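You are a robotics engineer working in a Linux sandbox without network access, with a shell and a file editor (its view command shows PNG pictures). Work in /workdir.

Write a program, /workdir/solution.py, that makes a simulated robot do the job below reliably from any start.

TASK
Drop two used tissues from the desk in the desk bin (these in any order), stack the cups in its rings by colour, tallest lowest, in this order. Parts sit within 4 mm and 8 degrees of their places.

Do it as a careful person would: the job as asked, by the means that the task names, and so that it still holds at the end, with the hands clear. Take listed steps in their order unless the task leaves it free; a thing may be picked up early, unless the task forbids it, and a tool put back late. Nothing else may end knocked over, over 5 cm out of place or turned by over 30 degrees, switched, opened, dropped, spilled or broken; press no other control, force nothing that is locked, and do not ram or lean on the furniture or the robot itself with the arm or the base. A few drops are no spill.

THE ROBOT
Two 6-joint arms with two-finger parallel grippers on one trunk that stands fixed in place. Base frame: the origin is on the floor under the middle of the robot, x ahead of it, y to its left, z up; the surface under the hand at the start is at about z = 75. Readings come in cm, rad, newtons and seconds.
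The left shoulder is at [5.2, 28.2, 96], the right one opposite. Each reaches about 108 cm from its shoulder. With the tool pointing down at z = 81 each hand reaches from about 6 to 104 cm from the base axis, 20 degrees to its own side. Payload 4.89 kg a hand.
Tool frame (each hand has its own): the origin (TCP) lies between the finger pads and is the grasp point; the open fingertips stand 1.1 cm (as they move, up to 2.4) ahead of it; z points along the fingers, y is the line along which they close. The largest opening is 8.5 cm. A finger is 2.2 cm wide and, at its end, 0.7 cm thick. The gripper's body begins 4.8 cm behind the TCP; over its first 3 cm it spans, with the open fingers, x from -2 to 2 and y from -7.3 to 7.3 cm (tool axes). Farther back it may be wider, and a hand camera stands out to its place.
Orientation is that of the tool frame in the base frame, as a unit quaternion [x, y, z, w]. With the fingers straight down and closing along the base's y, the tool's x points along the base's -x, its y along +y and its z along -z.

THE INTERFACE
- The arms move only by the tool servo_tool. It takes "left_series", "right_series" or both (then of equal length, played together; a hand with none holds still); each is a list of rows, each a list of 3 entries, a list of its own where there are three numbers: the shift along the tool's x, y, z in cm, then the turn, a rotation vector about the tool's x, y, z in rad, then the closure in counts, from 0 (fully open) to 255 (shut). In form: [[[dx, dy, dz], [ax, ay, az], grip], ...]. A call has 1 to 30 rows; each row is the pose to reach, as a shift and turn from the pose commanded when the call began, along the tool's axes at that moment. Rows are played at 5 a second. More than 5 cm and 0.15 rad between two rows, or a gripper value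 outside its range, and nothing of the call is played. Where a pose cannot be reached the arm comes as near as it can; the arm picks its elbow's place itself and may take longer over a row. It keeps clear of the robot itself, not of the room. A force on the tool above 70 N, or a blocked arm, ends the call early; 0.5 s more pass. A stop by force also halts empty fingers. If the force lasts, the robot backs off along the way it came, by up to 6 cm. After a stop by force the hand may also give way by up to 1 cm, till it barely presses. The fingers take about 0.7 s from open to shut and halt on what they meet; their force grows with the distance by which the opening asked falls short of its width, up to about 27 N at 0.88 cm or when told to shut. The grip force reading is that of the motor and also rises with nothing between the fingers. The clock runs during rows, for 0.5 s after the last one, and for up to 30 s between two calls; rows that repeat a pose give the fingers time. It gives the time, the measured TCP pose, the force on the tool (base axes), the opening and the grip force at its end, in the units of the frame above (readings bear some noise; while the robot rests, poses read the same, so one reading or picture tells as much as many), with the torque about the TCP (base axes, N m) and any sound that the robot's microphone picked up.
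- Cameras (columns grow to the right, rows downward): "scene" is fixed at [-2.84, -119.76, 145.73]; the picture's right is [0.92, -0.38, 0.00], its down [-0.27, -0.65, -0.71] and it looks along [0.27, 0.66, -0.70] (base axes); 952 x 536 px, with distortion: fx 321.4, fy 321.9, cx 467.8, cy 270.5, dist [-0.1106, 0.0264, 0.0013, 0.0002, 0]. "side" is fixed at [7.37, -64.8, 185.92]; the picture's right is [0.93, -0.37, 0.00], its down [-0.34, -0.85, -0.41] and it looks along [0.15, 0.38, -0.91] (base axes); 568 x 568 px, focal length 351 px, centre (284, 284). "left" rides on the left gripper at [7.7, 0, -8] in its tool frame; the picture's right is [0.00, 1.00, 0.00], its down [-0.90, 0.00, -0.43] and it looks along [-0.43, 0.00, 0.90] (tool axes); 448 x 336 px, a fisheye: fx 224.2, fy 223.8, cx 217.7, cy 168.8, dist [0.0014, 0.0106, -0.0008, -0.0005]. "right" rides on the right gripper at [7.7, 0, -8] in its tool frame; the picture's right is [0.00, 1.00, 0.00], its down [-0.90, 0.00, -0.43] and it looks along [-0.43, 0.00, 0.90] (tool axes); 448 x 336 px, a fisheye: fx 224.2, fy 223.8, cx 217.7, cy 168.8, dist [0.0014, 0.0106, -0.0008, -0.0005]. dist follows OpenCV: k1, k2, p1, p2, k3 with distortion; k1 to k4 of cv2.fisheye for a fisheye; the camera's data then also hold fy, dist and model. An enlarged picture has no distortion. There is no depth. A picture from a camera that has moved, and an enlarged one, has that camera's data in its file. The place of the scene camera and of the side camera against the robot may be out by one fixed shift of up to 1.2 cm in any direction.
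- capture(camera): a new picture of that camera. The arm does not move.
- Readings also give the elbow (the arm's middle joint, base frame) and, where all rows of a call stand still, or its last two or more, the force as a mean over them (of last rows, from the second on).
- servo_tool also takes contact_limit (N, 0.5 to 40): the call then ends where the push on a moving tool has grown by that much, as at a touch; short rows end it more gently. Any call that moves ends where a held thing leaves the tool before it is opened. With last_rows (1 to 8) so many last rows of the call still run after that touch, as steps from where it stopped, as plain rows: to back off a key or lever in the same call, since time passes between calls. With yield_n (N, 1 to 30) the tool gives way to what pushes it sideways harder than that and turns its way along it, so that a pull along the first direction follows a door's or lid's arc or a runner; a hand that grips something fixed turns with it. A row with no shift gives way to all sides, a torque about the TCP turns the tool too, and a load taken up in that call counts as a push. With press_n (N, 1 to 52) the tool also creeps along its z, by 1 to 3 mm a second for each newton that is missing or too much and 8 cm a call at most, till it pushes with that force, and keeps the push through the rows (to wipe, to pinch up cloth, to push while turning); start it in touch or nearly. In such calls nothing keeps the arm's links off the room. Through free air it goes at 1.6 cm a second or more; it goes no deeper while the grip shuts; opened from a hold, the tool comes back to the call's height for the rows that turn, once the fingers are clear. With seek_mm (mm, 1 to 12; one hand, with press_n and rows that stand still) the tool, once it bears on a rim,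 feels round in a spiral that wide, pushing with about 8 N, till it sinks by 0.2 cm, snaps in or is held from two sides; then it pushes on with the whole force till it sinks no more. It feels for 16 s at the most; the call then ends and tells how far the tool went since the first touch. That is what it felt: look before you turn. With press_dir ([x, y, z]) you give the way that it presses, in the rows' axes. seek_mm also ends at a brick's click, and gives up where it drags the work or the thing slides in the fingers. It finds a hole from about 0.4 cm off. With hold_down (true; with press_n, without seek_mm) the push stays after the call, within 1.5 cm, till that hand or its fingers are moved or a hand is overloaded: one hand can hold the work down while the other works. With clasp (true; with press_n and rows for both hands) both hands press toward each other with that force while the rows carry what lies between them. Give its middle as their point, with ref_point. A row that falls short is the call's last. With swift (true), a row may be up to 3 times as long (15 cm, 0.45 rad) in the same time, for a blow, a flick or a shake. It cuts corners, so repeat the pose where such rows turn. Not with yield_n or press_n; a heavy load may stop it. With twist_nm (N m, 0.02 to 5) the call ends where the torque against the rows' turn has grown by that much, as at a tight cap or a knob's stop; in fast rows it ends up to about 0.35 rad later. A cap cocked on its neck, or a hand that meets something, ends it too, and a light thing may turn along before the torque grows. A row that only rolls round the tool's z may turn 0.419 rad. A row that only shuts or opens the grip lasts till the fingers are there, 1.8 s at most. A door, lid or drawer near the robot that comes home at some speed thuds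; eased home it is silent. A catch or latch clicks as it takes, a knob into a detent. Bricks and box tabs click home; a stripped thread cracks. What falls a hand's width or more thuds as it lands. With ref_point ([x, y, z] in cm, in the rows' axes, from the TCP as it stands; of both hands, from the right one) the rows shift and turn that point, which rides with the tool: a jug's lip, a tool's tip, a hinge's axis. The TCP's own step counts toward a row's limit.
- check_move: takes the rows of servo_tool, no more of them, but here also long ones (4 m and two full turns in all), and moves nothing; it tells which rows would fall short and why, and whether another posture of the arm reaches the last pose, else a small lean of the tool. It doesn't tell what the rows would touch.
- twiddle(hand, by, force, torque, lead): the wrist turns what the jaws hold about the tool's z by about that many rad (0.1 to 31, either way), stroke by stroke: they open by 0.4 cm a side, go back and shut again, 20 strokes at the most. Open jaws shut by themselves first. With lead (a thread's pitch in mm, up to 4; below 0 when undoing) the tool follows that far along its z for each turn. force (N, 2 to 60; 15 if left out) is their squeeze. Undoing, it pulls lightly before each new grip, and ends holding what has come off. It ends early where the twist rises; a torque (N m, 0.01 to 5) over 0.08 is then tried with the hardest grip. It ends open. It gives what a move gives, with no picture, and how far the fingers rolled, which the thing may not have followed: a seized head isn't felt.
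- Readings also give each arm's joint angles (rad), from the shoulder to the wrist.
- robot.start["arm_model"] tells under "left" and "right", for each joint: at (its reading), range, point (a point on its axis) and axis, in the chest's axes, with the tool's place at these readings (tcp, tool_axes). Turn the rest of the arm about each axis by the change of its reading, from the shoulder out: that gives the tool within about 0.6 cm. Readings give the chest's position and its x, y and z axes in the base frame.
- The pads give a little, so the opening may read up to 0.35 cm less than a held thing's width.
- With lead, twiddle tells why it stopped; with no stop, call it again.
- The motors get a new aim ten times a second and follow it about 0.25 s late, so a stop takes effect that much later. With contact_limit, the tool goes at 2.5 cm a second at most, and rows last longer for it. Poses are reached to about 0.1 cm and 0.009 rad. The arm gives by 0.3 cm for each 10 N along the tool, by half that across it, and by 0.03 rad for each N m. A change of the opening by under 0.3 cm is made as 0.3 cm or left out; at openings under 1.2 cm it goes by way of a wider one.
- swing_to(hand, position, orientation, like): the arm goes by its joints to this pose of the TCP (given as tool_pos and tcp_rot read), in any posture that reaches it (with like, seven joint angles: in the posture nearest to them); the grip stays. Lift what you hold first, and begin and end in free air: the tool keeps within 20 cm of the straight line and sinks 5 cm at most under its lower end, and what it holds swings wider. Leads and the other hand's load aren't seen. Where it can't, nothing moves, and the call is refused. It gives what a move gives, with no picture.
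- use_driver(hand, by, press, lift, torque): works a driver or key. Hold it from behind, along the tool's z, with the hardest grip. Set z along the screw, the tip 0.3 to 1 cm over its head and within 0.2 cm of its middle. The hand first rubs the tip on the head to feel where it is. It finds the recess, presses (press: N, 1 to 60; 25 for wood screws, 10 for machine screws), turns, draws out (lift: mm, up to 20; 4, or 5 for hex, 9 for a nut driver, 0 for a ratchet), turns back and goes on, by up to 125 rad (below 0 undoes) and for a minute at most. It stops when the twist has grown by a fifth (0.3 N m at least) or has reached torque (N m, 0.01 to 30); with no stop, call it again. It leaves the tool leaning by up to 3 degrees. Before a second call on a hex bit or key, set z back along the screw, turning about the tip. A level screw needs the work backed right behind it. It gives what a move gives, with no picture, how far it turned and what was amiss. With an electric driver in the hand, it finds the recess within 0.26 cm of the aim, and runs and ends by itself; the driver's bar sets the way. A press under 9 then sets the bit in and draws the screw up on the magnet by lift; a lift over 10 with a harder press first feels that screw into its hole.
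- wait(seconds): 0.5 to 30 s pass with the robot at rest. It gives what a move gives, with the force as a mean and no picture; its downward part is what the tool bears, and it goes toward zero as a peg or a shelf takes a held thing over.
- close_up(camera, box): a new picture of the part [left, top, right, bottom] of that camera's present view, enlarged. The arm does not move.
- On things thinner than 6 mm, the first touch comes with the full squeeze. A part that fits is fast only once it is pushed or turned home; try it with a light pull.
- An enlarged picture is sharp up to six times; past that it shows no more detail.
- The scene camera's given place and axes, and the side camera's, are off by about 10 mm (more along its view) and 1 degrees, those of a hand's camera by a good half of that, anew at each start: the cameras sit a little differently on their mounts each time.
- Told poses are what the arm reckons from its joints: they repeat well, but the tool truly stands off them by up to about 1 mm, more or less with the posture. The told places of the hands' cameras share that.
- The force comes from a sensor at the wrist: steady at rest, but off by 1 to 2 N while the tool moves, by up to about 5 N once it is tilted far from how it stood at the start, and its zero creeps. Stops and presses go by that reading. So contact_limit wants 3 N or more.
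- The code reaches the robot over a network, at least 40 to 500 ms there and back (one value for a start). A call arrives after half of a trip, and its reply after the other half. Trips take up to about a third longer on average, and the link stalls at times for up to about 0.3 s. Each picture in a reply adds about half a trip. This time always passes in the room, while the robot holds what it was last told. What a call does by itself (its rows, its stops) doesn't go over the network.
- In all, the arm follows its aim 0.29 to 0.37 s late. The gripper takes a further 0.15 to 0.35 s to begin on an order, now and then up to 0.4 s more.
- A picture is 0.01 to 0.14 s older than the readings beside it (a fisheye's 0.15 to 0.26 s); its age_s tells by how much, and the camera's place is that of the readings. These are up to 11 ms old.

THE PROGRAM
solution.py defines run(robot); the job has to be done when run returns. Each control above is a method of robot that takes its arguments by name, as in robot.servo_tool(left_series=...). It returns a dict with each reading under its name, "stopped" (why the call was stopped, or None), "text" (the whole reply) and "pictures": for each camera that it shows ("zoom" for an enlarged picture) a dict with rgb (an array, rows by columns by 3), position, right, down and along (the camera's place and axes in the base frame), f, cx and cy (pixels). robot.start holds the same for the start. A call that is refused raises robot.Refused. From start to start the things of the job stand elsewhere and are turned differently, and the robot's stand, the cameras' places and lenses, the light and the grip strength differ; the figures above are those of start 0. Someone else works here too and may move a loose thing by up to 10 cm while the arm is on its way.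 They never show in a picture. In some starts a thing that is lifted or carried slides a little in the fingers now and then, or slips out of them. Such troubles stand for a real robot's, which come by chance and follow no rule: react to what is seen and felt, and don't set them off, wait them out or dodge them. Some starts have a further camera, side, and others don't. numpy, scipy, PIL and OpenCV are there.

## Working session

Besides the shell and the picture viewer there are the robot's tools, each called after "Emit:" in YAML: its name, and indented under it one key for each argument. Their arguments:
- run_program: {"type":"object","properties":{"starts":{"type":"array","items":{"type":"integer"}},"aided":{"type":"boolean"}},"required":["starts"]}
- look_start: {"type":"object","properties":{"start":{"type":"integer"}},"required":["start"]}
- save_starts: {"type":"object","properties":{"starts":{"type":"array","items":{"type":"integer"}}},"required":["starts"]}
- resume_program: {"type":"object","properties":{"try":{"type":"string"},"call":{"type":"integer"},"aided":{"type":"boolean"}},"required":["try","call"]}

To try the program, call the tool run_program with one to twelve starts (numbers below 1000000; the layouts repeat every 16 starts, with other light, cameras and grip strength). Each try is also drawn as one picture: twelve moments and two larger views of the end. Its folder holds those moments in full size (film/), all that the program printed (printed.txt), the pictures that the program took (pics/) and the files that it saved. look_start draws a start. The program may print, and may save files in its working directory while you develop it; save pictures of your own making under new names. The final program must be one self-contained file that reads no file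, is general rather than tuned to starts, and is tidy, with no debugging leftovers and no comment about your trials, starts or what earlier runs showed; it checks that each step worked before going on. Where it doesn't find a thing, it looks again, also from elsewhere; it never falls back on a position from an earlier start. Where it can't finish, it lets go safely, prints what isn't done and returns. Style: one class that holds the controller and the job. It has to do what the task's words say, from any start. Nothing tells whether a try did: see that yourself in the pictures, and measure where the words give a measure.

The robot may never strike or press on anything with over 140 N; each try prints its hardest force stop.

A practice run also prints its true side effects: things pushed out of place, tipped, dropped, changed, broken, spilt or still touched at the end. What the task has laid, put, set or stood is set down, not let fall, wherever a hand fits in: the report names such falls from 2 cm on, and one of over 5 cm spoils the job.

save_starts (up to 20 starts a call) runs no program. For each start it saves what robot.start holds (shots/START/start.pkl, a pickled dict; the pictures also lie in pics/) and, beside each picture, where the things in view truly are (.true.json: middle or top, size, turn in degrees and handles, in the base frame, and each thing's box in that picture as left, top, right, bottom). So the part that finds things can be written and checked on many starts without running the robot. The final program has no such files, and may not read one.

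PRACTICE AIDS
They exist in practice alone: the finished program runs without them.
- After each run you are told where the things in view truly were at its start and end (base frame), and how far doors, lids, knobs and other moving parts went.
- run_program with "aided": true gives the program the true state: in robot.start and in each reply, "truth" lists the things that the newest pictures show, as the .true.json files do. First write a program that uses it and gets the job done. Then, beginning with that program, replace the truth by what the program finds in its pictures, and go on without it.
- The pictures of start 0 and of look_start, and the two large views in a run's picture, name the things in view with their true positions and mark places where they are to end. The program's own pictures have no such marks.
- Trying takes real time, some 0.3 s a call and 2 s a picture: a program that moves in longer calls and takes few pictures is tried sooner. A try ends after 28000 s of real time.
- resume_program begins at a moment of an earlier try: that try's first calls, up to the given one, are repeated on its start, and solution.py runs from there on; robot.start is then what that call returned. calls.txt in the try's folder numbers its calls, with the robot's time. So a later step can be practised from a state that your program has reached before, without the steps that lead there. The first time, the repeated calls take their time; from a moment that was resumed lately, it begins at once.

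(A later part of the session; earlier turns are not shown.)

```bash
cd /workdir; sed -n 1,480p dev/sol.py
```

```text
"""Tidy the desk: drop two tissues in the desk bin, then stack the cups in the bin's rings.

The left hand takes the tissues and the right hand the cups. Everything is found with the two hand
cameras. Lengths are in cm and angles in rad. A pose is [x, y, z, yaw, lean x, lean y]: the tool
points down, turned by yaw about the vertical and then leaned about its own x and y.
"""
import re
from contextlib import suppress
from itertools import product
from types import SimpleNamespace as Record

import cv2
import numpy as np
from scipy.ndimage import gaussian_filter1d, maximum_filter
from scipy.optimize import least_squares, minimize
from scipy.sparse.csgraph import dijkstra
from scipy.spatial.distance import cdist
from scipy.spatial.transform import Rotation

UP = np.array([0.0, 0.0, 1.0])
DESK, DESK_SIZE = 75.0, np.array([60.0, 120.0, 0.0])
TRAVEL = 100.0                      # an empty hand clears everything within the work area here
OVERVIEW = 116.0
TISSUE_VANTAGES, CUP_VANTAGE = ((38.0, 38.0), (42.0, 18.0), (52.0, 8.0), (52.0, 34.0)), (38.0, -26.0)
WORK_DEPTH = 43.0                   # the work area reaches this far from the desk's front edge
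PARKED = np.array([54.0, 29.0, 150.0, 0.0, 0.0, -0.8])      # the left hand, high over the right arm
CAMERA = np.array([7.7, 0.0, -8.0])
LEANS = (0.0, 0.3, -0.3, 0.55, -0.55)
SLANTS = np.linspace(-0.75, 0.75, 11)       # leans of the hand at a fallen cup
GENTLY, WARILY = dict(step=0.5, contact_limit=4), dict(step=1.5, contact_limit=8)
PUSH = 0.22                         # how far past its seat a cup is aimed, so that it beds in
QUARTERS = np.arange(4) * np.pi / 2
ARM_BASE = np.array([6.0, 42.0])    # of the left arm; the right one is its mirror image
WRIST_BACK, WRIST_LINK, FOREARM_OUT = 24.2, 10.0, 13.3
# What flanks the desk: how far beyond its side edge, and from how far behind its front edge on.
FLANKS = {'left': (3.5, -50.0), 'right': (-1.5, 27.0)}

BOX_HALF, BOX_TOP, PLATE_TOP = 10.0, DESK + 9.3, DESK + 0.8
RING_OUT = 15.4                     # from the middle of the box to the line of the two rings

# radius, foot: of the rim's bead and of the base; height: of the bead over the base; depth: of the
# grasp point under the bead. The rest are closures of the fingers in counts: on the way to a cup,
# round a standing, a lying and an upturned one, and to let it go.
WHITE = dict(colour='white', radius=3.70, foot=2.65, depth=0.7,
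             approach=0, by_rim=(28, 50), by_wall=(35, 62), by_foot=(76, 102), release=10)
BROWN = dict(colour='brown', radius=3.06, foot=2.3, depth=-0.1,
             approach=30, by_rim=(66, 85), by_wall=(70, 95), by_foot=(92, 116), release=50)
TALL = Record(name='tall cup', height=11.38, **WHITE)
SHORT = Record(name='short cup', height=9.48, **WHITE)
COFFEE = Record(name='coffee cup', height=5.88, **BROWN)
# side: along the line of the rings; step: by how much a nested cup's rim stands over the one below.
RINGS = (dict(colour='white', side=5.0, radius=3.45, top=DESK + 3.8, step=2.6, cups=(TALL, SHORT)),
         dict(colour='brown', side=-5.0, radius=3.10, top=DESK + 3.0, step=2.2, cups=(COFFEE,) * 3))

# Colours as log(red / green) and log(green / blue), less those of the desk's wood.
TISSUE_TINT = (-0.14, -0.18)
BOX_TINT = (-0.11, 0.03)
WHITE_TINT = (-0.15, -0.10)


class DeskTidier:
    """The controller of both arms, the vision and the job. A setback raises RuntimeError."""

    def __init__(self, robot):
        self.robot = robot
        self.left, self.right = (
            Record(name=name, side=side, pose=np.zeros(6), counts=0, mount=np.zeros(6), wood=None, edge=None)
            for name, side in (('left', 1), ('right', -1)))
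        self.note(robot.start)
        self.knocks = self.setbacks = 0
        self.front = None
        self.bin = None
        self.rings = [Record(centre=None, rims=[], twists=0, blocked=False, **ring) for ring in RINGS]
        self.cups = []
        self.held = None
        self.spare = None
        self.dropped = 0
        self.calibrated = self.measured = self.checked = False

    # ------------------------------------------------------------------ moving the arms

    @staticmethod
    def attitude(pose):
        """The tool's axes, as columns, at a pose."""
        return (Rotation.from_euler('z', pose[3]) * Rotation.from_quat([0, 1, 0, 0])
                * Rotation.from_rotvec([pose[4], pose[5], 0])).as_matrix()

    @staticmethod
    def turn(source, target):
        """The shortest rotation vector that takes one unit vector to another."""
        axis = np.cross(source, target)
        sine = np.linalg.norm(axis)
        return axis * np.arctan2(sine, np.dot(source, target)) / max(sine, 1e-9)

    def note(self, reply):
        """Take over a reply's readings. The yaw is kept unwrapped."""
        for arm in (self.left, self.right):
            if arm.name + '_tool_pos' not in reply:
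                continue
            arm.axes = Rotation.from_quat(reply[arm.name + '_tcp_rot']).as_matrix()
            lean = self.turn(UP, -arm.axes[2])
            plumb = arm.axes @ Rotation.from_rotvec(lean).as_matrix()
            yaw = np.arctan2(-plumb[0, 1], plumb[1, 1])
            yaw += 2 * np.pi * round((arm.pose[3] - yaw) / (2 * np.pi))
            arm.pose = np.r_[reply[arm.name + '_tool_pos'], yaw, -lean[:2]]
            arm.opening = reply[arm.name + '_opening']
            arm.squeeze = reply[arm.name + '_finger_force']

    def row(self, arm, pose):
        """A pose as a row of servo_tool."""
        shift = arm.axes.T @ (pose[:3] - arm.pose[:3])
        turn = Rotation.from_matrix(arm.axes.T @ self.attitude(pose)).as_rotvec()
        return [shift.tolist(), turn.tolist(), int(arm.counts)]

    @staticmethod
    def between(start, end, step, angle):
        """Poses from start (left out) to end, at most step and angle apart."""
        way = np.subtract(end, start)
        count = int(np.ceil(max(1, np.linalg.norm(way[:3]) / step, abs(way[3:]).sum() / angle)))
        return [start + way * k / count for k in range(1, count + 1)]

    @staticmethod
    def at_height(pose, z):
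        return np.r_[pose[:2], z, pose[3:]]

    def move(self, arm, *poses, step=3.0, **limits):
        """Go through the poses, clear of what flanks the desk. Tells whether the last one was reached."""
        line, path = [arm.pose], [arm.pose]
        for pose in poses:
            line += self.between(line[-1], pose, step, 0.12)
        for pose in line[1:]:
            path += self.between(path[-1], self.inboard(arm, pose), step + 0.3, 0.13)
        while len(path) > 1:
            start, part, path = path[0], path[1:23], path[22:]
            stopped = self.play(arm, part + part[-1:] * (1 if len(path) > 1 else 2), **limits)
            if stopped and ('blocked' in stopped or 'passed its limit' in stopped):
                self.knocks += 1
                self.play(arm, self.between(arm.pose, start, 2.0, 0.06)[:4])
                raise RuntimeError(f'the {arm.name} arm met something')
            if stopped:
                self.note(self.robot.wait(seconds=0.5))
            miss = part[-1] - arm.pose
            if np.linalg.norm(miss[:3]) > 0.5 or abs(miss[3:]).sum() > 0.03:
                return False
        return True

    def play(self, arm, poses, **limits):
        """One servo call. Gives the reason why it was stopped, or None."""
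        reply = self.robot.servo_tool(**{arm.name + '_series': [self.row(arm, p) for p in poses]}, **limits)
        arm.pose = poses[len(poses) // 2]
        self.note(reply)
        return reply['stopped']

    def grip(self, arm, counts, rows=2):
        """Set the fingers without moving the hand."""
        arm.counts = counts
        still = [[[0, 0, 0], [0, 0, 0], counts]] * rows
        self.note(self.robot.servo_tool(**{arm.name + '_series': still}))

    def insist(self, arm, pose, step=3.0):
        """Go to a pose, also if a call is cut short on the way. Tells whether it was reached."""
        return any(self.move(arm, pose, step=step) for _ in range(3))

    def rise(self, arm, z=TRAVEL):
        if arm.pose[2] < z - 0.5:
            self.insist(arm, self.at_height(arm.pose, z))

    def travel(self, arm, pose):
        """Up, across and down to a pose. Tells whether it was reached."""
        self.rise(arm)
        if not self.insist(arm, self.at_height(pose, max(pose[2], TRAVEL))):
            return False
        return pose[2] >= TRAVEL or self.move(arm, pose, **WARILY)

    def reachable(self, arm, pose):
        """Whether the arm gets to a pose, coming from above."""
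        path = self.between(arm.pose, self.at_height(pose, max(pose[2], TRAVEL)), 50.0, 1.0) + [pose]
        text = self.robot.check_move(**{arm.name + '_series': [self.row(arm, p) for p in path]})['text']
        short = re.search(r'fall short: row ([\d, ]+)', text)
        return not short or max(map(int, re.findall(r'\d+', short[1]))) < len(path) - 1

    @staticmethod
    def yaws(arm, point, span=2.6):
        """The yaws that the wrist's range allows at a point."""
        way = point[:2] - ARM_BASE * (1, arm.side)
        return np.arctan2(way[1], way[0]) + 0.25 * arm.side + np.linspace(-span, span, 53)

    def overhead(self, point, z, yaw):
        """The pose at height z that puts the hand's camera straight over a point."""
        pose = np.r_[point[:2], z, yaw, 0, 0]
        pose[:2] -= (self.attitude(pose) @ CAMERA)[:2]
        return pose

    # ------------------------------------------------------------------ room for the hand

    def overreach(self, arm, pose):
        """How far the hand, or the forearm that rides outboard of it, is in what flanks the desk."""
        if arm.edge is None:
            return -np.inf
        axes = self.attitude(pose)
        wrist = pose[:3] - WRIST_BACK * axes[:, 2]
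        way = wrist[:2] - ARM_BASE * (1, arm.side)
        pan = np.arctan2(way[1], way[0]) + arm.side * np.arcsin(min(FOREARM_OUT / np.linalg.norm(way), 1))
        outboard = arm.side * np.array([-np.sin(pan), np.cos(pan), 0])
        link = arm.side * np.cross(outboard, axes[:, 2])
        forearm = wrist + WRIST_LINK * link / np.linalg.norm(link) + FOREARM_OUT * outboard
        hand = pose[:3] + np.array([CAMERA, (0, 5, -5), (0, -5, -5), (0, 3, 0), (0, -3, 0)]) @ axes.T
        balls = [(forearm, 6.0), (wrist, 6.0)] + [(point, 2.6) for point in hand]
        beyond, behind = FLANKS[arm.name]
        return max(min(arm.side * (point[1] - arm.edge) - beyond, point[0] - self.front - behind) + radius
                   for point, radius in balls)

    def inboard(self, arm, pose):
        """A pose, shifted sideways till it is clear of what flanks the desk."""
        pose = pose.copy()
        while self.overreach(arm, pose) > 0:
            pose[1] -= 0.25 * arm.side
        return pose

    @staticmethod
    def outline(opening):
        """Points that fill the hand and the wrist, in the tool frame."""
        tip = np.interp(opening, [0, 3, 5.4, 7, 8.5], [2.4, 2.35, 2.05, 1.65, 1.1])
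        pad = opening / 2
        blocks = [((-1.1, 1.1), (pad, pad + 1.35), (tip - 4.3, tip)),
                  ((-1.4, 1.4), (pad, pad + 3.15), (-7.0, tip - 4.3)),
                  ((-2.0, 2.0), (0, pad + 1.0), (-7.0, tip - 5.5)),
                  ((-1.4, 1.4), (0, 6.9), (-9.0, -7.0)),
                  ((-5.5, 9.9), (0, 1.7), (-12.0, -8.3)),
                  ((-3.8, 3.8), (0, 3.8), (-22.0, -10.0))]
        points = []
        for block, pitch in zip(blocks, (0.8, 0.8, 1.2, 1.2, 1.2, 2.5)):
            axes = [np.linspace(a, b, int((b - a) / pitch) + 2) for a, b in block]
            points.append(np.stack(np.meshgrid(*axes), -1).reshape(-1, 3))
        points = np.vstack(points)
        return np.vstack([points, points * [1, -1, 1]])

    def posts(self, skip=None):
        """What stands on the desk, but for skip, as upright cylinders: rows of x, y, radius, top."""
        edge = np.linspace(-BOX_HALF, BOX_HALF, 33)
        wall = [point for t in edge for s in (-BOX_HALF, BOX_HALF) for point in ((s, t), (t, s))]
        posts = [[*xy, 0.2, BOX_TOP + 0.3] for xy in self.on_bin(wall)]
        for ring in self.rings:
            if ring.rims and ring is not skip:
                posts.append([*ring.centre, ring.cups[0].radius + 0.1, ring.rims[-1][2] + 0.15])
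            else:
                posts.append([*ring.centre, ring.radius, ring.top])
        for cup in self.cups:
            if cup is not skip:
                top = cup.centre[2] + 0.15 + cup.kind.radius * np.hypot(*cup.axis[:2])
                posts += [[*(cup.centre - cup.axis * t)[:2], cup.kind.radius + 0.1, top]
                          for t in np.linspace(0, cup.kind.height - cup.kind.foot, 3)]
        return np.array(posts)

    @staticmethod
    def beside(points, posts):
        """The level gap between each point and each post."""
        return cdist(points[:, :2], posts[:, :2]) - posts[:, 2]

    def clearance(self, pose, outline, posts):
        """The least gap between the hand at a pose and the posts or the desk."""
        points = pose[:3] + outline @ self.attitude(pose).T
        points = points[points[:, 2] < max(posts[:, 3].max(), pose[2]) + 3]
        gaps = np.maximum(self.beside(points, posts), points[:, 2:] - posts[:, 3])
        return gaps.min() if points[:, 2].min() > DESK + 0.2 else -1.0

    def headroom(self, pose, outline, posts):
        """The height at which an outline in the tool frame passes safely over the posts and the desk."""
        points = self.at_height(pose, 0)[:3] + outline @ self.attitude(pose).T
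        ground = np.where(self.beside(points, posts) < 1.3, posts[:, 3], DESK + 0.5).max(1)
        return (ground + 1.8 - points[:, 2]).max()

    def route(self, start, goal, posts):
        """Poses 1.25 cm apart from start to goal, over the bare desk where there is a way round things."""
        nodes = self.grid((self.front + 23, self.right.edge + 55), (17.5, 45), 2.5, DESK).reshape(-1, 3)
        nodes = np.vstack([start[:3], goal[:3], nodes])[:, :2]
        risk = np.interp(self.beside(nodes, posts).min(1), (2.5, 7.5), (9, 1))
        risk += [10 * self.over_box(node) + np.interp(self.inset(node), (3, 8), (10, 0)) for node in nodes]
        spans = cdist(nodes, nodes) + 1e-3
        graph = np.where(spans < 6, spans, 30 * spans) * (risk[:, None] + risk)
        onward, chain = dijkstra(graph, indices=1, return_predecessors=True)[1], [0]
        while chain[-1] != 1:
            chain.append(onward[chain[-1]])
        along = np.r_[0, np.cumsum(spans[chain[:-1], chain[1:]])]
        count = 2 + int(max(along[-1] / 1.25, abs(goal - start)[3:].sum() / 0.06))
        poses = np.linspace(start, goal, count)
        for k in (0, 1):
            poses[:, k] = np.interp(np.linspace(0, along[-1], count), along, nodes[chain, k])
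        return poses

    def choose(self, arm, poses, openings, skip=None, wanted=1.5):
        """The roomiest pose within reach, with little turning and leaning; None if there is none."""
        outline = np.vstack([self.outline(opening) for opening in openings])
        posts = self.posts(skip)
        poses = np.reshape([pose for pose in poses if self.overreach(arm, pose) < -0.7], (-1, 6))
        gaps = np.array([self.clearance(pose, outline, posts) for pose in poses])
        worth = (np.minimum(gaps, wanted) - 0.1 * abs(poses[:, 3]) - 2.5 * abs(poses[:, 5])
                 - 0.1 * abs(poses[:, 3] - arm.pose[3]))
        for k in np.argsort(-worth)[:60]:
            wrist = poses[k, :3] - WRIST_BACK * self.attitude(poses[k])[:, 2]
            if (gaps[k] > 0.15 and (abs(poses[k, 5]) < 0.4 or wrist[0] < self.front + WORK_DEPTH + 2)
                    and self.reachable(arm, poses[k])):
                return poses[k]
        return None

    # ------------------------------------------------------------------ camera geometry

    def look(self, arm):
        """A picture of the arm's camera, with its tints and the camera's data."""
        picture = self.robot.capture(camera=arm.name)['pictures'][arm.name]
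        return self.make_view(arm, picture)

    def make_view(self, arm, picture):
        rgb = np.asarray(picture['rgb'], np.float32)
        u, _, vt = np.linalg.svd(np.array([picture[k] for k in ('right', 'down', 'along')]).T)
        log = np.log(cv2.GaussianBlur(rgb, (0, 0), 0.8) + 4)
        view = Record(arm=arm, rgb=rgb, place=np.array(picture['position'], float), axes=u @ vt,
                      focal=np.array([picture['f'], picture['fy']]), lens=picture['dist'],
                      middle=np.array([picture['cx'], picture['cy']]),
                      tint=np.dstack([-np.diff(log, axis=2), log[..., 1]]))
        if arm.wood is None:
            arm.wood = self.wood_tint(view)
        view.tint[..., :2] -= arm.wood
        return view

    @staticmethod
    def camera(view, mount=None):
        """The camera's place and axes, corrected for how it sits on its mount."""
        mount = view.arm.mount if mount is None else mount
        return view.place + view.axes @ mount[:3], view.axes @ Rotation.from_rotvec(mount[3:]).as_matrix()

    def project(self, view, points):
        """The pixels at which points in the room show."""
        place, axes = self.camera(view)
        local = (points - place) @ axes
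        radial = np.hypot(local[..., 0], local[..., 1]) + 1e-9
        angle = np.arctan2(radial, local[..., 2])
        scale = angle * np.polyval([*view.lens[::-1], 1], angle ** 2) / radial
        return (view.middle + view.focal * local[..., :2] * scale[..., None]).astype(np.float32)

    def sample(self, view, image, points):
        """An image's values where a grid of points in the room shows; NaN outside the picture."""
        return cv2.remap(image, self.project(view, points), None, cv2.INTER_CUBIC, borderValue=(np.nan,) * 4)

    @staticmethod
    def grid(centre, half, pitch, z, yaw=0.0):
        """A level grid of points about a centre, turned by yaw."""
        u, v = np.meshgrid(*(np.arange(-h, h + pitch / 2, pitch) for h in np.broadcast_to(half, 2)),
                           indexing='ij')
        cos, sin = np.cos(yaw), np.sin(yaw)
        return np.dstack([centre[0] + u * cos - v * sin, centre[1] + u * sin + v * cos, z + 0 * u])

    def at_level(self, view, point, z):
        """Where the camera's ray through a point meets the height z."""
        place = self.camera(view)[0]
        return place + (point - place) * (z - place[2]) / (point[2] - place[2])

    # ------------------------------------------------------------------ the desk and the bin

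    def wood_tint(self, view):
        """The colour of the desk: the reddest of the colours that cover much of the view."""
        tints = self.sample(view, view.tint, self.grid(view.arm.pose, (20, 45), 1.0, DESK))
        tints = tints[tints[..., 2] > 3.4][:, :2]
        edges = np.arange(-0.2, 0.6, 0.01)
        counts = cv2.GaussianBlur(np.histogram2d(*tints.T, bins=edges)[0], (0, 0), 2)
        peaks = (counts == cv2.dilate(counts, np.ones((7, 7)))) & (counts > 0.2 * counts.max())
        mode = edges[np.argwhere(peaks)[-1]] + 0.005
        return np.median(tints[np.linalg.norm(tints - mode, axis=1) < 0.04], axis=0)

    @staticmethod
    def is_wood(tint):
        return (abs(tint[..., 0]) < 0.055) & (abs(tint[..., 1]) < 0.09) & (tint[..., 2] > 3.3)

    @staticmethod
    def is_tissue(tint):
        return (np.linalg.norm(tint[..., :2] - TISSUE_TINT, axis=-1) < 0.075) & (tint[..., 2] > 3.9)

    @staticmethod
    def is_cup(tint, kind):
        if kind.colour == 'brown':
            return (tint[..., 0] > 0.1) & (tint[..., 2] > 2.7)
        return (abs(tint[..., :2] - WHITE_TINT) < 0.08).all(axis=-1) & (tint[..., 2] > 3.7)

    @staticmethod
    def is_box(tint):
        return (abs(tint[..., :2] - BOX_TINT) < (0.06, 0.12)).all(axis=-1)

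    @staticmethod
    def is_plate(tint):
        return (tint[..., 0] < -0.25) & (tint[..., 1] > -0.2)

    def map_desk(self, view):
        """Find the desk's front edge, and its edge on the side of the view's arm, where the wood ends."""
        arm = view.arm
        points = self.grid(arm.pose, (30, 45), 0.5, DESK)[:, ::arm.side]
        wood = self.is_wood(self.sample(view, view.tint, points))
        starts = (wood[2:] & ~wood[:-2])[:55, 40:120].mean(1)
        row = starts.argmax() + 1
        ends = (wood[:, :-2] & ~wood[:, 2:])[row + 2:row + 62, 105:].mean(0)
        if starts.max() < 0.3 or ends.max() < 0.3:
            raise RuntimeError("the desk's edges are not to be seen")
        self.front, arm.edge = points[row, 0, 0], points[0, 106 + ends.argmax(), 1]

    def overview(self, arm, vantage):
        """A view of the desk from high over a place."""
        self.travel(arm, np.r_[vantage, OVERVIEW, 0, 0, 0])
        view = self.look(arm)
        if arm.edge is None:
            self.map_desk(view)
        return view

    def inset(self, point, depth=WORK_DEPTH):
        """How far a point lies inside the part of the desk that reaches that deep from its front edge."""
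        sides = [arm.side * (arm.edge - point[1]) for arm in (self.left, self.right) if arm.edge is not None]
        return min(point[0] - self.front, self.front + depth - point[0], *sides)

    def on_bin(self, points):
        """Points of the bin's frame (middle of the box, x toward the rings) in the base frame."""
        cos, sin = np.cos(self.bin.yaw), np.sin(self.bin.yaw)
        return self.bin.centre + np.asarray(points) @ [[cos, sin], [-sin, cos]]

    def find_box(self, view, around, half):
        """The square top of the bin's box: its middle and its yaw up to quarter turns, or None."""
        image = np.dstack([view.tint * np.float32([3, 2, 1]), self.is_box(view.tint).astype(np.float32)])
        pitch, best = 0.4, Record(score=0.3, centre=None)
        reach = round(BOX_HALF / pitch)
        for yaw in np.radians(np.arange(0, 90, 2)):
            points = self.grid(around, half + BOX_HALF, pitch, BOX_TOP, yaw)
            flat = self.sample(view, image, points)
            slopes = [np.nan_to_num(np.linalg.norm(np.gradient(flat[..., :3], axis=k), axis=2) / 0.08)
                      .clip(0, 1) for k in (0, 1)]
            sides = [np.roll(cv2.blur(slopes[k] - slopes[1 - k], size), shift, k)
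                     for k, size in enumerate(((43, 3), (3, 43))) for shift in (reach, -reach)]
            filled = cv2.blur(np.nan_to_num(flat[..., 3]), (47, 47))
            score = (np.mean(sides, 0) + np.min(sides, 0)) / 2 * np.minimum(filled / 0.25, 1)
            peak = np.unravel_index(score.argmax(), score.shape)
            if score[peak] > best.score:
                best = Record(score=score[peak], centre=points[peak][:2], yaw=yaw)
        return None if best.centre is None else best

    def find_bin(self, arm, vantages):
        """Find the box, then look from above it for the side with the green plate and the rings."""
        for vantage in vantages:
            box = self.find_box(self.overview(arm, vantage), vantage, 42.0)
            if box is None:
                continue
            self.travel(arm, self.overhead(box.centre, OVERVIEW, 0.0))
            view = self.look(arm)
            box = self.find_box(view, box.centre, 12.0)
            if box is None:
                continue
            yaws = box.yaw + QUARTERS
            strips = [self.grid(box.centre + 16.5 * np.array([np.cos(yaw), np.sin(yaw)]), (3, 9.5), 0.4,
                                PLATE_TOP, yaw) for yaw in yaws]
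            green = [self.is_plate(self.sample(view, view.tint, strip)).mean() for strip in strips]
            if max(green) > 0.12 or self.bin:
                likely = green if max(green) > 0.12 else np.cos(yaws - self.bin.yaw)
                self.place_bin(box.centre, yaws[np.argmax(likely)])
                return
        raise RuntimeError('the desk bin is not to be seen')

    def place_bin(self, centre, yaw):
        self.bin = Record(centre=centre, yaw=yaw)
        for ring in self.rings:
            ring.centre = self.on_bin([RING_OUT, ring.side])

    # ------------------------------------------------------------------ rims and rings

    def find_circles(self, view, image, around, half, radii, axis=UP):
        """Thin bright circles in an image, as (middle, radius) in a plane through a point, clearest first."""
        pitch = 0.16
        offsets = self.grid((0, 0), np.add(half, 5.0), pitch, 0.0)
        points = around + offsets @ Rotation.from_rotvec(self.turn(UP, axis)).as_matrix().T
        flat = cv2.GaussianBlur(np.log(self.sample(view, image, points).clip(0) + 20), (0, 0), 1.0)
        xx, yy, xy = (np.nan_to_num(cv2.Sobel(flat, -1, *order)) for order in ((2, 0), (0, 2), (1, 1)))
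        ridge = ((np.hypot((xx - yy) / 2, xy) - (xx + yy) / 2) / 0.08).clip(0, 1)
        across = np.arctan2(-xy, (yy - xx) / 2)
        u, v = np.meshgrid(*[np.arange(-32, 33) * pitch] * 2)
        scores = []
        for radius in radii:
```

```bash
cd /workdir; sed -n 480,930p dev/sol.py
```

```text
        for radius in radii:
            band = np.exp(-0.5 * ((np.hypot(u, v) - radius) / 0.13) ** 2)
            scores.append(sum(cv2.filter2D(ridge * wave(across), -1,
                                           band * wave(2 * np.arctan2(v, u)) / band.sum())
                              for wave in (np.cos, np.sin)))
        scores = np.array(scores) * (abs(offsets[..., :2]) <= half).all(axis=2)
        peaks = (scores == maximum_filter(scores, (7, 15, 15))) & (scores > 0.35)
        return [(points[i, j], radii[k]) for k, i, j in np.argwhere(peaks)[np.argsort(-scores[peaks])[:16]]]

    def spokes(self, axis, count):
        """Unit vectors all round an axis."""
        angles = np.arange(count) * 2 * np.pi / count
        level = np.stack([np.cos(angles), np.sin(angles), 0 * angles], 1)
        return Rotation.from_rotvec(self.turn(UP, axis)).apply(level)

    def trace(self, view, image, centre, axis, radius, window, outer):
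        """Points of a bright bead near a circle: along its middle, or along its outer edge."""
        pitch, flank = 0.04, 12 if outer else 8
        radii = radius + np.arange(-window - flank * pitch, window + flank * pitch, pitch)
        spokes = self.spokes(axis, 216)
        values = self.sample(view, image, centre + spokes[:, None] * radii[:, None])
        values = gaussian_filter1d(values.reshape(72, 3, -1).mean(1), 1.0)
        seen = np.isfinite(values).all(1)
        values, spokes = values[seen], spokes[1::3][seen]
        crest = values[:, flank:-flank]
        height = (crest - np.maximum(values[:, :-2 * flank], values[:, 2 * flank:])) / (crest + 10)
        offset = np.arange(len(radii)) - flank - height.argmax(1)[:, None]
        slope, lines, edges = np.gradient(values, axis=1), np.arange(len(values)), []
        for sign in (-1,) if outer else (1, -1):
            near = (sign * offset <= 0) & (abs(offset) <= flank)
            k = np.where(near, sign * slope, -np.inf).argmax(1).clip(1, len(radii) - 2)
            a, b, c = (sign * slope[lines, k + j] for j in (-1, 0, 1))
            edges.append(radii[k] + pitch * (0.5 * (a - c) / np.minimum(a - 2 * b + c, -1e-9)).clip(-1, 1))
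        return (centre + spokes * np.mean(edges, 0)[:, None])[height.max(1) > 0.04]

    def fit_circle(self, view, centre, axis, radius, give=None, outer=False):
        """Fit a rim of known radius from a guess; support is the share of it that was seen.

        With give, the rim may be tilted, and is bent in by that much along the line of the fingers.
        """
        tilts, dent = give is not None, give or 0.0
        image = view.rgb[..., 0].copy() if outer else view.rgb[..., 1:].mean(2)
        place = self.camera(view)[0]
        for window in (0.55, 0.3, 0.25):
            rays = self.trace(view, image, centre, axis, radius - 0.2 * outer - dent / 2, window, outer) - place
            if len(rays) < 25:
                return None
            sideways = self.spokes(axis, 4)[:2]

            def unpack(x):
                normal = axis + x[3:] @ sideways if tilts else axis
                return centre + x[:3], normal / np.linalg.norm(normal)

            def misses(x):
                middle, normal = unpack(x)
                hits = place - middle + rays * ((middle - place) @ normal / (rays @ normal))[:, None]
                return np.linalg.norm(hits, axis=1) - radius + dent * (hits @ view.arm.axes[:, 1] / radius) ** 2

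            fit = least_squares(misses, np.zeros(5 if tilts else 3), loss='cauchy', f_scale=window / 6,
                                max_nfev=20)
            centre, axis = unpack(fit.x)
        return Record(centre=centre, axis=axis, support=np.sum(abs(fit.fun) < 0.09) / 72)

    def best_rim(self, view, guesses, radius, give):
        """The best supported of the tilted rims that lie near guesses of (centre, axis), or None."""
        best = Record(support=0.45, centre=None)
        for centre, axis in guesses:
            rim = self.fit_circle(view, centre, axis, radius, give)
            if (rim and rim.support > best.support + 0.03 and np.linalg.norm(rim.centre - centre) < 1.5
                    and rim.axis @ axis > 0.95):
                best = rim
                if best.support > 0.9:
                    break
        return None if best.centre is None else best

    def wall_tint(self, view, rim, radius):
        """The colour just inside a rim."""
        points = rim.centre + self.spokes(rim.axis, 36)[:, None] * radius * np.array([[0.7], [0.8]])
        return np.median(np.nan_to_num(self.sample(view, view.tint, points)).reshape(-1, 3), axis=0)

    def find_rims(self, view, kind, around, half, low, high, axis=UP):
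        """The rims of cups of one colour between two heights: level ones, or ones tilted about as an axis."""
        place, z = self.camera(view)[0], (low + high) / 2
        small, large = (kind.radius * (place[2] - z) / (place[2] - end) for end in (low, high))
        rims = []
        for middle, radius in self.find_circles(view, view.rgb[..., 1:].mean(2), np.r_[around[:2], z], half,
                                                np.arange(small, min(large, 4.7) + 0.06, 0.12), axis):
            guess = place + (middle - place) * kind.radius / radius
            rim = self.fit_circle(view, guess, axis, kind.radius, None if axis is UP else 0.0)
            if rim is None or rim.support < 0.6 or not low < rim.centre[2] < high:
                continue
            redness = self.wall_tint(view, rim, kind.radius)[0]
            fresh = all(np.linalg.norm((rim.centre - other.centre)[:2]) > 3 for other in rims)
            if fresh and (redness > 0.08 if kind.colour == 'brown' else -0.25 < redness < 0.03):
                rims.append(rim)
        return rims

    def find_standing(self, view, around, half, slack=1.0):
        """The cups that stand on the desk; slack is how far out their rims' heights may seem."""
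        cups = []
        for kinds in ((TALL, SHORT), (COFFEE,)):
            low, high = DESK + kinds[-1].height - slack, DESK + kinds[0].height + slack
            for cup in self.find_rims(view, kinds[0], around, half, low, high):
                cup.kind = min(kinds, key=lambda kind: abs(cup.centre[2] - DESK - kind.height))
                cup.fallen = False
                cups.append(cup)
        return cups

    def calibrate(self):
        """Work out how the right camera sits on its mount, from cups seen in several postures."""
        arm = self.right
        cups = self.scan_cups(self.overview(arm, CUP_VANTAGE), 2.5)
        if len(cups) < 3:
            raise RuntimeError('too few cups are to be seen')
        middle = np.mean([cup.centre[:2] for cup in cups], axis=0)
        views = []
        for dx, dy, z, yaw in ((0, -12, 114, 0), (0, -4, 102, 1.2), (3, 0, 98, 0), (0, 4, 102, -1.2),
                               (0, 18, 114, 0)):
            self.travel(arm, np.r_[middle + (dx, dy), z, yaw, 0, 0])
            views.append(self.look(arm))
        for slack in (2.5, 1.2):
            self.adjust_mount(views, [self.find_standing(view, middle, 25.0, slack) for view in views])
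        self.calibrated = True

    def adjust_mount(self, views, sightings):
        """Fit the mount and the cups' places to the directions in which the cups were seen."""
        marks, seen = [], []
        for view, cups in zip(views, sightings):
            place, axes = self.camera(view)
            for cup in cups:
                same = [k for k, mark in enumerate(marks) if mark.kind.colour == cup.kind.colour
                        and np.linalg.norm((mark.centre - cup.centre)[:2]) < 4]
                seen.append((view, same[0] if same else len(marks), (cup.centre - place) @ axes))
                marks += [] if same else [cup]
        if len(seen) - len(marks) < 8:
            raise RuntimeError('the cups were not seen from enough places')
        brown = [mark.kind is COFFEE for mark in marks]

        def misses(x):
            centres, errors = x[6:].reshape(-1, 3), [x[:3] / 0.7, x[3:6] / 0.012]
            for view, k, local in seen:
                place, axes = self.camera(view, x[:6])
                miss = (centres[k] - place) @ axes - local
                ray = local / np.linalg.norm(local)
                errors.append((miss - 0.9 * (miss @ ray) * ray) / 0.06)
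            return np.concatenate(errors + [(centres[brown, 2] - DESK - COFFEE.height) / 0.03])

        x = np.r_[self.right.mount, np.ravel([mark.centre for mark in marks])]
        for loss in ('soft_l1', 'cauchy'):
            fit = least_squares(misses, x, loss=loss, f_scale=2.0, x_scale='jac', max_nfev=60)
            x = fit.x
        if np.median(abs(fit.fun)) > 1.5:
            raise RuntimeError('the views of the cups disagree')
        self.right.mount = x[:6]

    def vantages(self, first):
        """Places from which to look over the desk, the nearest to the first one first."""
        others = [np.array([x, y], float) for x in (38, 54) for y in (-44, -24, -2, 22)]
        return [np.array(first, float)] + sorted(others, key=lambda p: np.linalg.norm(p - first))

    def scan_cups(self, view, slack=1.0):
        """The cups in an overview that stand on the desk outside the rings."""
        cups = self.find_standing(view, view.arm.pose[:2] + (5, 0), (30.0, 36.0), slack)
        return [cup for cup in cups if self.inset(cup.centre, WORK_DEPTH + 8) > -3 and not self.ring_at(cup.centre)]

    def ring_at(self, point):
        return next((ring for ring in self.rings if ring.centre is not None
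                     and np.linalg.norm(point[:2] - ring.centre) < 3), None)

    def seat(self, ring, level):
        """The height of the rim of a ring's cup of that level (0: the lowest) on a level desk."""
        return PLATE_TOP + ring.cups[0].height + level * ring.step

    @staticmethod
    def mouth(ring):
        """The height of a ring's top cup's rim, or of the empty ring."""
        return ring.rims[-1][2] if ring.rims else ring.top

    def read_ring(self, view, ring):
        """From a view from above a ring, tell where it is, and note the rim of the top cup in it."""
        rims = self.find_rims(view, ring.cups[0], ring.centre, 2.5, self.seat(ring, 0) - 1.0,
                              self.seat(ring, len(ring.rims)) + 3.5)
        ring.blocked = False
        if rims:
            top = max((rim.centre for rim in rims), key=lambda centre: centre[2])
            ring.rims = [rim for rim in ring.rims[:len(ring.cups) - 1] if rim[2] < top[2] - 1.2] + [top]
            return top[:2]
        for middle, _ in self.find_circles(view, view.rgb[..., 0].copy(), np.r_[ring.centre, ring.top], 2.5,
                                           ring.radius - np.array([0.4, 0.3, 0.2, 0.1])):
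            edge = self.fit_circle(view, middle, UP, ring.radius, outer=True)
            if edge and edge.support > 0.5 and abs(edge.centre[2] - ring.top) < 1.8:
                ring.rims = []
                return self.at_level(view, edge.centre, ring.top)[:2]
        ring.blocked = True
        raise RuntimeError(f'the {ring.colour} ring is not to be seen')

    def place_for(self, ring, level):
        """Where the rim of a ring's cup of that level belongs."""
        return ring.rims[level - 1] + ring.step * UP if level else np.r_[ring.centre, self.seat(ring, 0)]

    def sits_well(self, ring, slack):
        """Whether a ring's top cup is in line with what holds it, and at most slack too high."""
        if not ring.rims:
            return True
        miss = ring.rims[-1] - self.place_for(ring, len(ring.rims) - 1)
        return np.linalg.norm(miss[:2]) < 0.45 and miss[2] < (slack if ring.rims[1:] else 0.9)

    def inspect(self, ring, yaw=0.0):
        """Take the empty hand's camera over a ring and read it."""
        self.travel(self.right, self.overhead(ring.centre, TRAVEL, yaw))
        return self.read_ring(self.look(self.right), ring)

    def measure_bin(self):
        """Find the bin and read its rings, which give its exact place unless it is where it was."""
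        known = self.bin
        self.find_bin(self.right, self.vantages(known.centre if known else (42, 5)))
        if self.measured and (np.linalg.norm(self.bin.centre - known.centre) < 0.9
                              and np.cos(self.bin.yaw - known.yaw) > np.cos(0.05)):
            self.place_bin(known.centre, known.yaw)
            for ring in self.rings:
                with suppress(RuntimeError):
                    self.inspect(ring)
            return
        self.measured = False
        white, brown = (self.inspect(ring) for ring in self.rings)
        line = white - brown
        if abs(np.linalg.norm(line) - (self.rings[0].side - self.rings[1].side)) > 0.6:
            raise RuntimeError('the two rings were not seen at their distance')
        yaw = np.arctan2(-line[0], line[1])
        self.place_bin((white + brown) / 2 - RING_OUT * np.array([np.cos(yaw), np.sin(yaw)]), yaw)
        for ring in self.rings:
            ring.rims = [np.r_[ring.rims[-1][:2], rim[2]] for rim in ring.rims]
        self.measured = True

    # ------------------------------------------------------------------ cups that have fallen over

    def silhouette(self, view, cup, margin=0.0):
        """The mask of a cup in a view, grown by a margin."""
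        kind, spokes = cup.kind, self.spokes(cup.axis, 20)
        points = np.vstack([cup.centre + margin * cup.axis + spokes * (kind.radius + margin),
                            cup.centre - (kind.height + margin) * cup.axis + spokes * (kind.foot + margin)])
        hull = cv2.convexHull(np.round(self.project(view, points) * 16).astype(np.int32))
        return cv2.fillConvexPoly(np.zeros(view.rgb.shape[:2], np.uint8), hull, 1, cv2.LINE_8, 4)

    def stray_colour(self, view, kind):
        """Where a view has the colour of a kind of cup; faint off the desk and on known cups and rings."""
        image = cv2.morphologyEx(self.is_cup(view.tint, kind).astype(np.float32), cv2.MORPH_CLOSE,
                                 np.ones((5, 5)))
        corners = np.r_[self.front, self.right.edge, DESK] + DESK_SIZE * np.array([(0, 0, 0), (1, 0, 0),
                                                                                   (1, 1, 0), (0, 1, 0)])
        border = np.vstack([np.linspace(a, b, 30) for a, b in zip(corners, np.roll(corners, 1, 0))])
        image *= cv2.fillPoly(np.full_like(image, 0.4), [self.project(view, border).astype(np.int32)], 1.0)
        stacks = [Record(centre=np.r_[ring.centre, top], axis=UP,
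                         kind=Record(radius=ring.radius, foot=ring.radius, height=top - PLATE_TOP))
                  for ring in self.rings for top in [self.mouth(ring)]
                  if ring.rims or (ring.colour == kind.colour and not ring.blocked)]
        for cup in self.cups + stacks:
            image[self.silhouette(view, cup, 0.3) > 0] *= 0.4
        return image

    def fit_fallen(self, sights, kind, middle):
        """Fit the outline of a cup to (view, colour image) pairs: lying on the desk, or upside down on it.

        With several views, it may also lie on top of something.
        """
        def cup_at(xy, heading, tilt=np.arctan2(kind.height, kind.radius + 0.1 - kind.foot), rise=0.0):
            axis = np.array([np.sin(tilt) * np.cos(heading), np.sin(tilt) * np.sin(heading), np.cos(tilt)])
            centre = np.r_[xy + axis[:2] * kind.height / 2, DESK + (kind.radius + 0.1) * np.sin(tilt) + rise]
            return Record(kind=kind, axis=axis, centre=centre, middle=xy, heading=heading, fallen=True)

        def lying(x):
            return cup_at(x[:2], x[2] / 5)

        def upturned(x):
            return cup_at(x[:2], np.arctan2(x[3], x[2]), np.pi - min(np.hypot(*x[2:]) / 10, 0.45))

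        def propped(x):
            return cup_at(x[:2], x[2] / 5, rise=np.clip(x[3], 0, 9))

        def contrast(cup):
            masks = [[self.silhouette(view, cup, margin) for margin in (0.05, 1.0)] for view, _ in sights]
            return np.mean([cv2.mean(image, inner)[0] - cv2.mean(image, outer - inner)[0]
                            for (_, image), (inner, outer) in zip(sights, masks)])

        guesses = [(lying, [5 * heading]) for heading in QUARTERS] + [(upturned, [0, 0])]
        guesses += [(propped, [5 * heading, 3]) for heading in QUARTERS if sights[1:]]
        fits = []
        for model, rest in guesses:
            x = np.r_[middle, rest]
            for size in (1.5, 0.5):
                simplex = x + np.vstack([0 * x, size * np.eye(len(x))])
                x = minimize(lambda x: -contrast(model(x)), x, method='Nelder-Mead',
                             options=dict(initial_simplex=simplex, xatol=size / 10, fatol=0.01)).x
            fits.append(Record(support=contrast(model(x)) - 0.03 * (model is propped), **vars(model(x))))
        return max(fits, key=lambda fit: fit.support)

    def find_leaning(self, views, kind, around, ground):
        """The cup whose rim shows best in some views, leaning any way with its foot near a height, or None."""
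        known = [cup.centre for cup in self.cups] + [rim for ring in self.rings for rim in ring.rims]
        axes = [np.cos(tilt) * UP + np.sin(tilt) * spoke for tilt in np.arange(0.1, 1.2, 0.2)
                for spoke in self.spokes(UP, int(4 + 26 * np.sin(tilt)))]
        rims = []
        for view, axis in product(views, axes):
            z = ground + kind.height * axis[2] + kind.foot * np.hypot(*axis[:2])
            centre = np.r_[around + 0.65 * kind.height * axis[:2], z]
            sight = self.camera(view)[0] - centre
            if sight @ axis < 0.55 * np.linalg.norm(sight):
                continue
            for rim in self.find_rims(view, kind, centre, 3.5, z - 2.5, z + 2.5, axis):
                if rim.axis[2] > 0.3 and all(np.linalg.norm(rim.centre - point) > 1.0 for point in known):
                    again = [self.best_rim(other, [(rim.centre, rim.axis)], kind.radius, 0.0) for other in views]
                    rims.append((sum(fit.support for fit in again if fit), rim))
        if not rims:
            return None
        rim = max(rims, key=lambda pair: pair[0])[1]
        return Record(kind=kind, fallen=True, middle=(rim.centre - rim.axis * kind.height / 2)[:2],
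                      heading=np.arctan2(rim.axis[1], rim.axis[0]), **vars(rim))

    def spot_fallen(self, view, kind):
        """What looks like a fallen cup of a kind in an overview, the likeliest first."""
        image = self.stray_colour(view, kind)
        points = self.grid(view.arm.pose, (30, 34), 0.5, DESK + 3)
        flat = np.nan_to_num(self.sample(view, image, points))
        blob = cv2.GaussianBlur(flat, (0, 0), 3.5) - cv2.GaussianBlur(flat, (0, 0), 10)
        peaks = (blob == cv2.dilate(blob, np.ones((15, 15)))) & (blob > 0.22)
        spots = [point for point in points[peaks][np.argsort(-blob[peaks])]
                 if self.inset(point, WORK_DEPTH + 8) > -2
                 and (kind is COFFEE or not self.over_box(self.at_level(view, point, BOX_TOP), -1.0))]
        cups = [self.fit_fallen([(view, image)], kind, spot[:2]) for spot in spots[:4]]
        return sorted((cup for cup in cups if cup.support > 0.45), key=lambda cup: -cup.support)

    def examine(self, kind, middle, ground=DESK + 1.0):
        """Look from close above and all round at what may be a fallen cup. Gives the cup, or None."""
        views = []
        for shift in ((0.0, 0.0), (-6.0, 11.0), (11.0, 0.0), (-6.0, -11.0)):
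            over = np.maximum(middle + shift, (26.0, -np.inf))
            self.travel(self.right, self.overhead(over, max(TRAVEL + 2, ground + 20), 0.0))
            views.append(self.look(self.right))
            self.note_standing(views[-1])
            if kind not in self.missing():
                return None
        return self.measure_fallen(views, kind, middle, ground)

    def measure_fallen(self, views, kind, middle, ground):
        """From close views: a leaning cup whose rim shows, else one that lies or is upside down, else None."""
        flat = self.fit_fallen([(view, self.stray_colour(view, kind)) for view in views], kind, middle)
        return self.find_leaning(views, kind, middle, ground) or (flat if flat.support > 0.58 else None)

    def rim_of(self, view, cup):
        """A cup's rim as it shows near where it was, or None. A standing cup's is level unless it clearly tilts."""
        if cup.fallen:
            return self.fit_circle(view, cup.centre, cup.axis, cup.kind.radius)
        rim = self.best_rim(view, [(cup.centre, cup.axis)], cup.kind.radius, 0.0)
        return rim if rim and rim.axis[2] < np.cos(0.06) else self.fit_circle(view, cup.centre, UP, cup.kind.radius)

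    def bare_spot(self, view):
        """The roomiest patch of bare desk that the right hand reaches with ease, or None."""
        points = self.grid((max(self.front + 25, 49), self.right.edge + 33), (10, 22), 0.5, DESK)
        wood = self.is_wood(self.sample(view, view.tint, points)).astype(np.uint8)
        points = points[cv2.erode(cv2.medianBlur(wood, 3), np.ones((13, 13))) > 0][::5]
        room = [min(gap, self.inset(point) + 2, 4 - self.overreach(self.right, np.r_[point, 0, 0, 0]))
                for point, gap in zip(points, self.beside(points, self.posts()).min(1))]
        return points[np.argmax(room), :2] if room else None

    # ------------------------------------------------------------------ the tissues

    def find_tissues(self, view):
        """The middles of the pale, creased patches in the work area outside the box, the widest first."""
        pitch = 0.25
        points = self.grid(view.arm.pose, (32, 45), pitch, DESK + 1.5)
        tint = np.nan_to_num(self.sample(view, view.tint, points))
        mask = cv2.morphologyEx(self.is_tissue(tint).astype(np.uint8), cv2.MORPH_CLOSE, np.ones((3, 3)))
        room = cv2.distanceTransform(np.pad(mask, 1), cv2.DIST_L2, 5)[1:-1, 1:-1] * pitch
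        inner = (room > 0.7) + 1e-6
        fine, coarse = (cv2.GaussianBlur(tint[..., 2] * inner, (0, 0), sigma)
                        / cv2.GaussianBlur(inner, (0, 0), sigma) for sigma in (1, 4))
        tissues = []
        while room.max() > 2.6:
            peak = np.unravel_index(room.argmax(), room.shape)
            point, radius = points[peak], room[peak]
            distance = np.linalg.norm(points - point, axis=2)
            room[distance < radius + 4.5] = 0
            if (np.median(abs(fine - coarse)[distance < radius - 0.7]) > 0.022 and self.inset(point) > 1
                    and not self.over_box(self.at_level(view, point, BOX_TOP))):
                tissues.append(point[:2])
        return tissues

    def over_box(self, point, margin=0.0):
        way = point[:2] - self.bin.centre
        cos, sin = np.cos(self.bin.yaw), np.sin(self.bin.yaw)
        return max(abs(way @ (cos, sin)), abs(way @ (-sin, cos))) < BOX_HALF + margin

    def holds_tissue(self):
        """Whether tissue hangs round the left fingertips."""
        arm, view = self.left, self.look(self.left)
        patch = self.grid((1.5, 0), (1.0, 1.0), 0.2, 3.0) @ arm.axes.T + arm.pose[:3]
        return self.is_tissue(self.sample(view, view.tint, patch)).mean() > 0.5

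    def pinch_pose(self, spot):
        """The lowest pose with room to pinch at a spot: on the desk, on a ring or on the box's wall."""
        for ground in (DESK, RINGS[0]['top'], BOX_TOP + 0.3):
            poses = [np.r_[spot, ground + 2.6 + 0.7 * abs(lean), yaw, 0, lean]
                     for lean in LEANS[:3] for yaw in self.yaws(self.left, spot)]
            pose = self.choose(self.left, poses, (8.5, 4.0), wanted=3.0)
            if pose is not None:
                return pose
        raise RuntimeError('there is no room to take a tissue')

    def pick_tissue(self, spot):
        """Pinch up the tissue near a spot, following it if it is moved meanwhile."""
        arm = self.left
        self.grip(arm, 0)
        for _ in range(4):
            pose = self.pinch_pose(spot)
            if not self.travel(arm, self.at_height(pose, 96.0)):
                raise RuntimeError('the left hand does not get over a tissue')
            near = [p for p in self.find_tissues(self.look(arm)) if np.linalg.norm(p - spot) < 13]
            if not near:
                raise RuntimeError('a tissue is no longer where it was')
            spot = min(near, key=lambda p: np.linalg.norm(p - spot))
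            if np.linalg.norm(spot - pose[:2]) < 2.0:
                break
        else:
            raise RuntimeError('a tissue does not lie still')
        self.move(arm, self.at_height(pose, max(BOX_TOP, pose[2]) + 3.5), step=2.0)
        view = self.look(arm)
        if self.is_tissue(self.sample(view, view.tint, self.grid(pose, 2.0, 0.3, DESK + 1.5))).mean() < 0.6:
            raise RuntimeError('a tissue is no longer under the hand')
        self.move(arm, pose, **GENTLY)
        self.grip(arm, 255, rows=5)
        self.move(arm, self.at_height(pose, TRAVEL), step=2.0)
        if not self.holds_tissue():
            raise RuntimeError('the fingers did not get the tissue')

    def drop_tissue(self, shift):
        """Lower the held tissue into the box, shift cm from its middle, and let it go."""
        arm = self.left
        self.travel(arm, self.overhead(self.bin.centre, TRAVEL + 6, 0.0))
        box = self.find_box(self.look(arm), self.bin.centre, 12.0)
        if box is not None:
            turned = (box.yaw - self.bin.yaw + np.pi / 4) % (np.pi / 2) - np.pi / 4
            self.place_bin(box.centre, self.bin.yaw + turned)
        pose = np.r_[self.bin.centre + (0, shift), BOX_TOP - 1.0, 0, 0, 0]
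        if not self.travel(arm, self.at_height(pose, TRAVEL)):
            raise RuntimeError('the left hand does not get over the bin')
        if not self.holds_tissue():
            raise RuntimeError('the tissue slipped out of the fingers')
        self.move(arm, self.at_height(pose, BOX_TOP + 5), step=1.5)
        self.move(arm, pose, **GENTLY)
        self.grip(arm, 60, rows=5)
        self.rise(arm)
```

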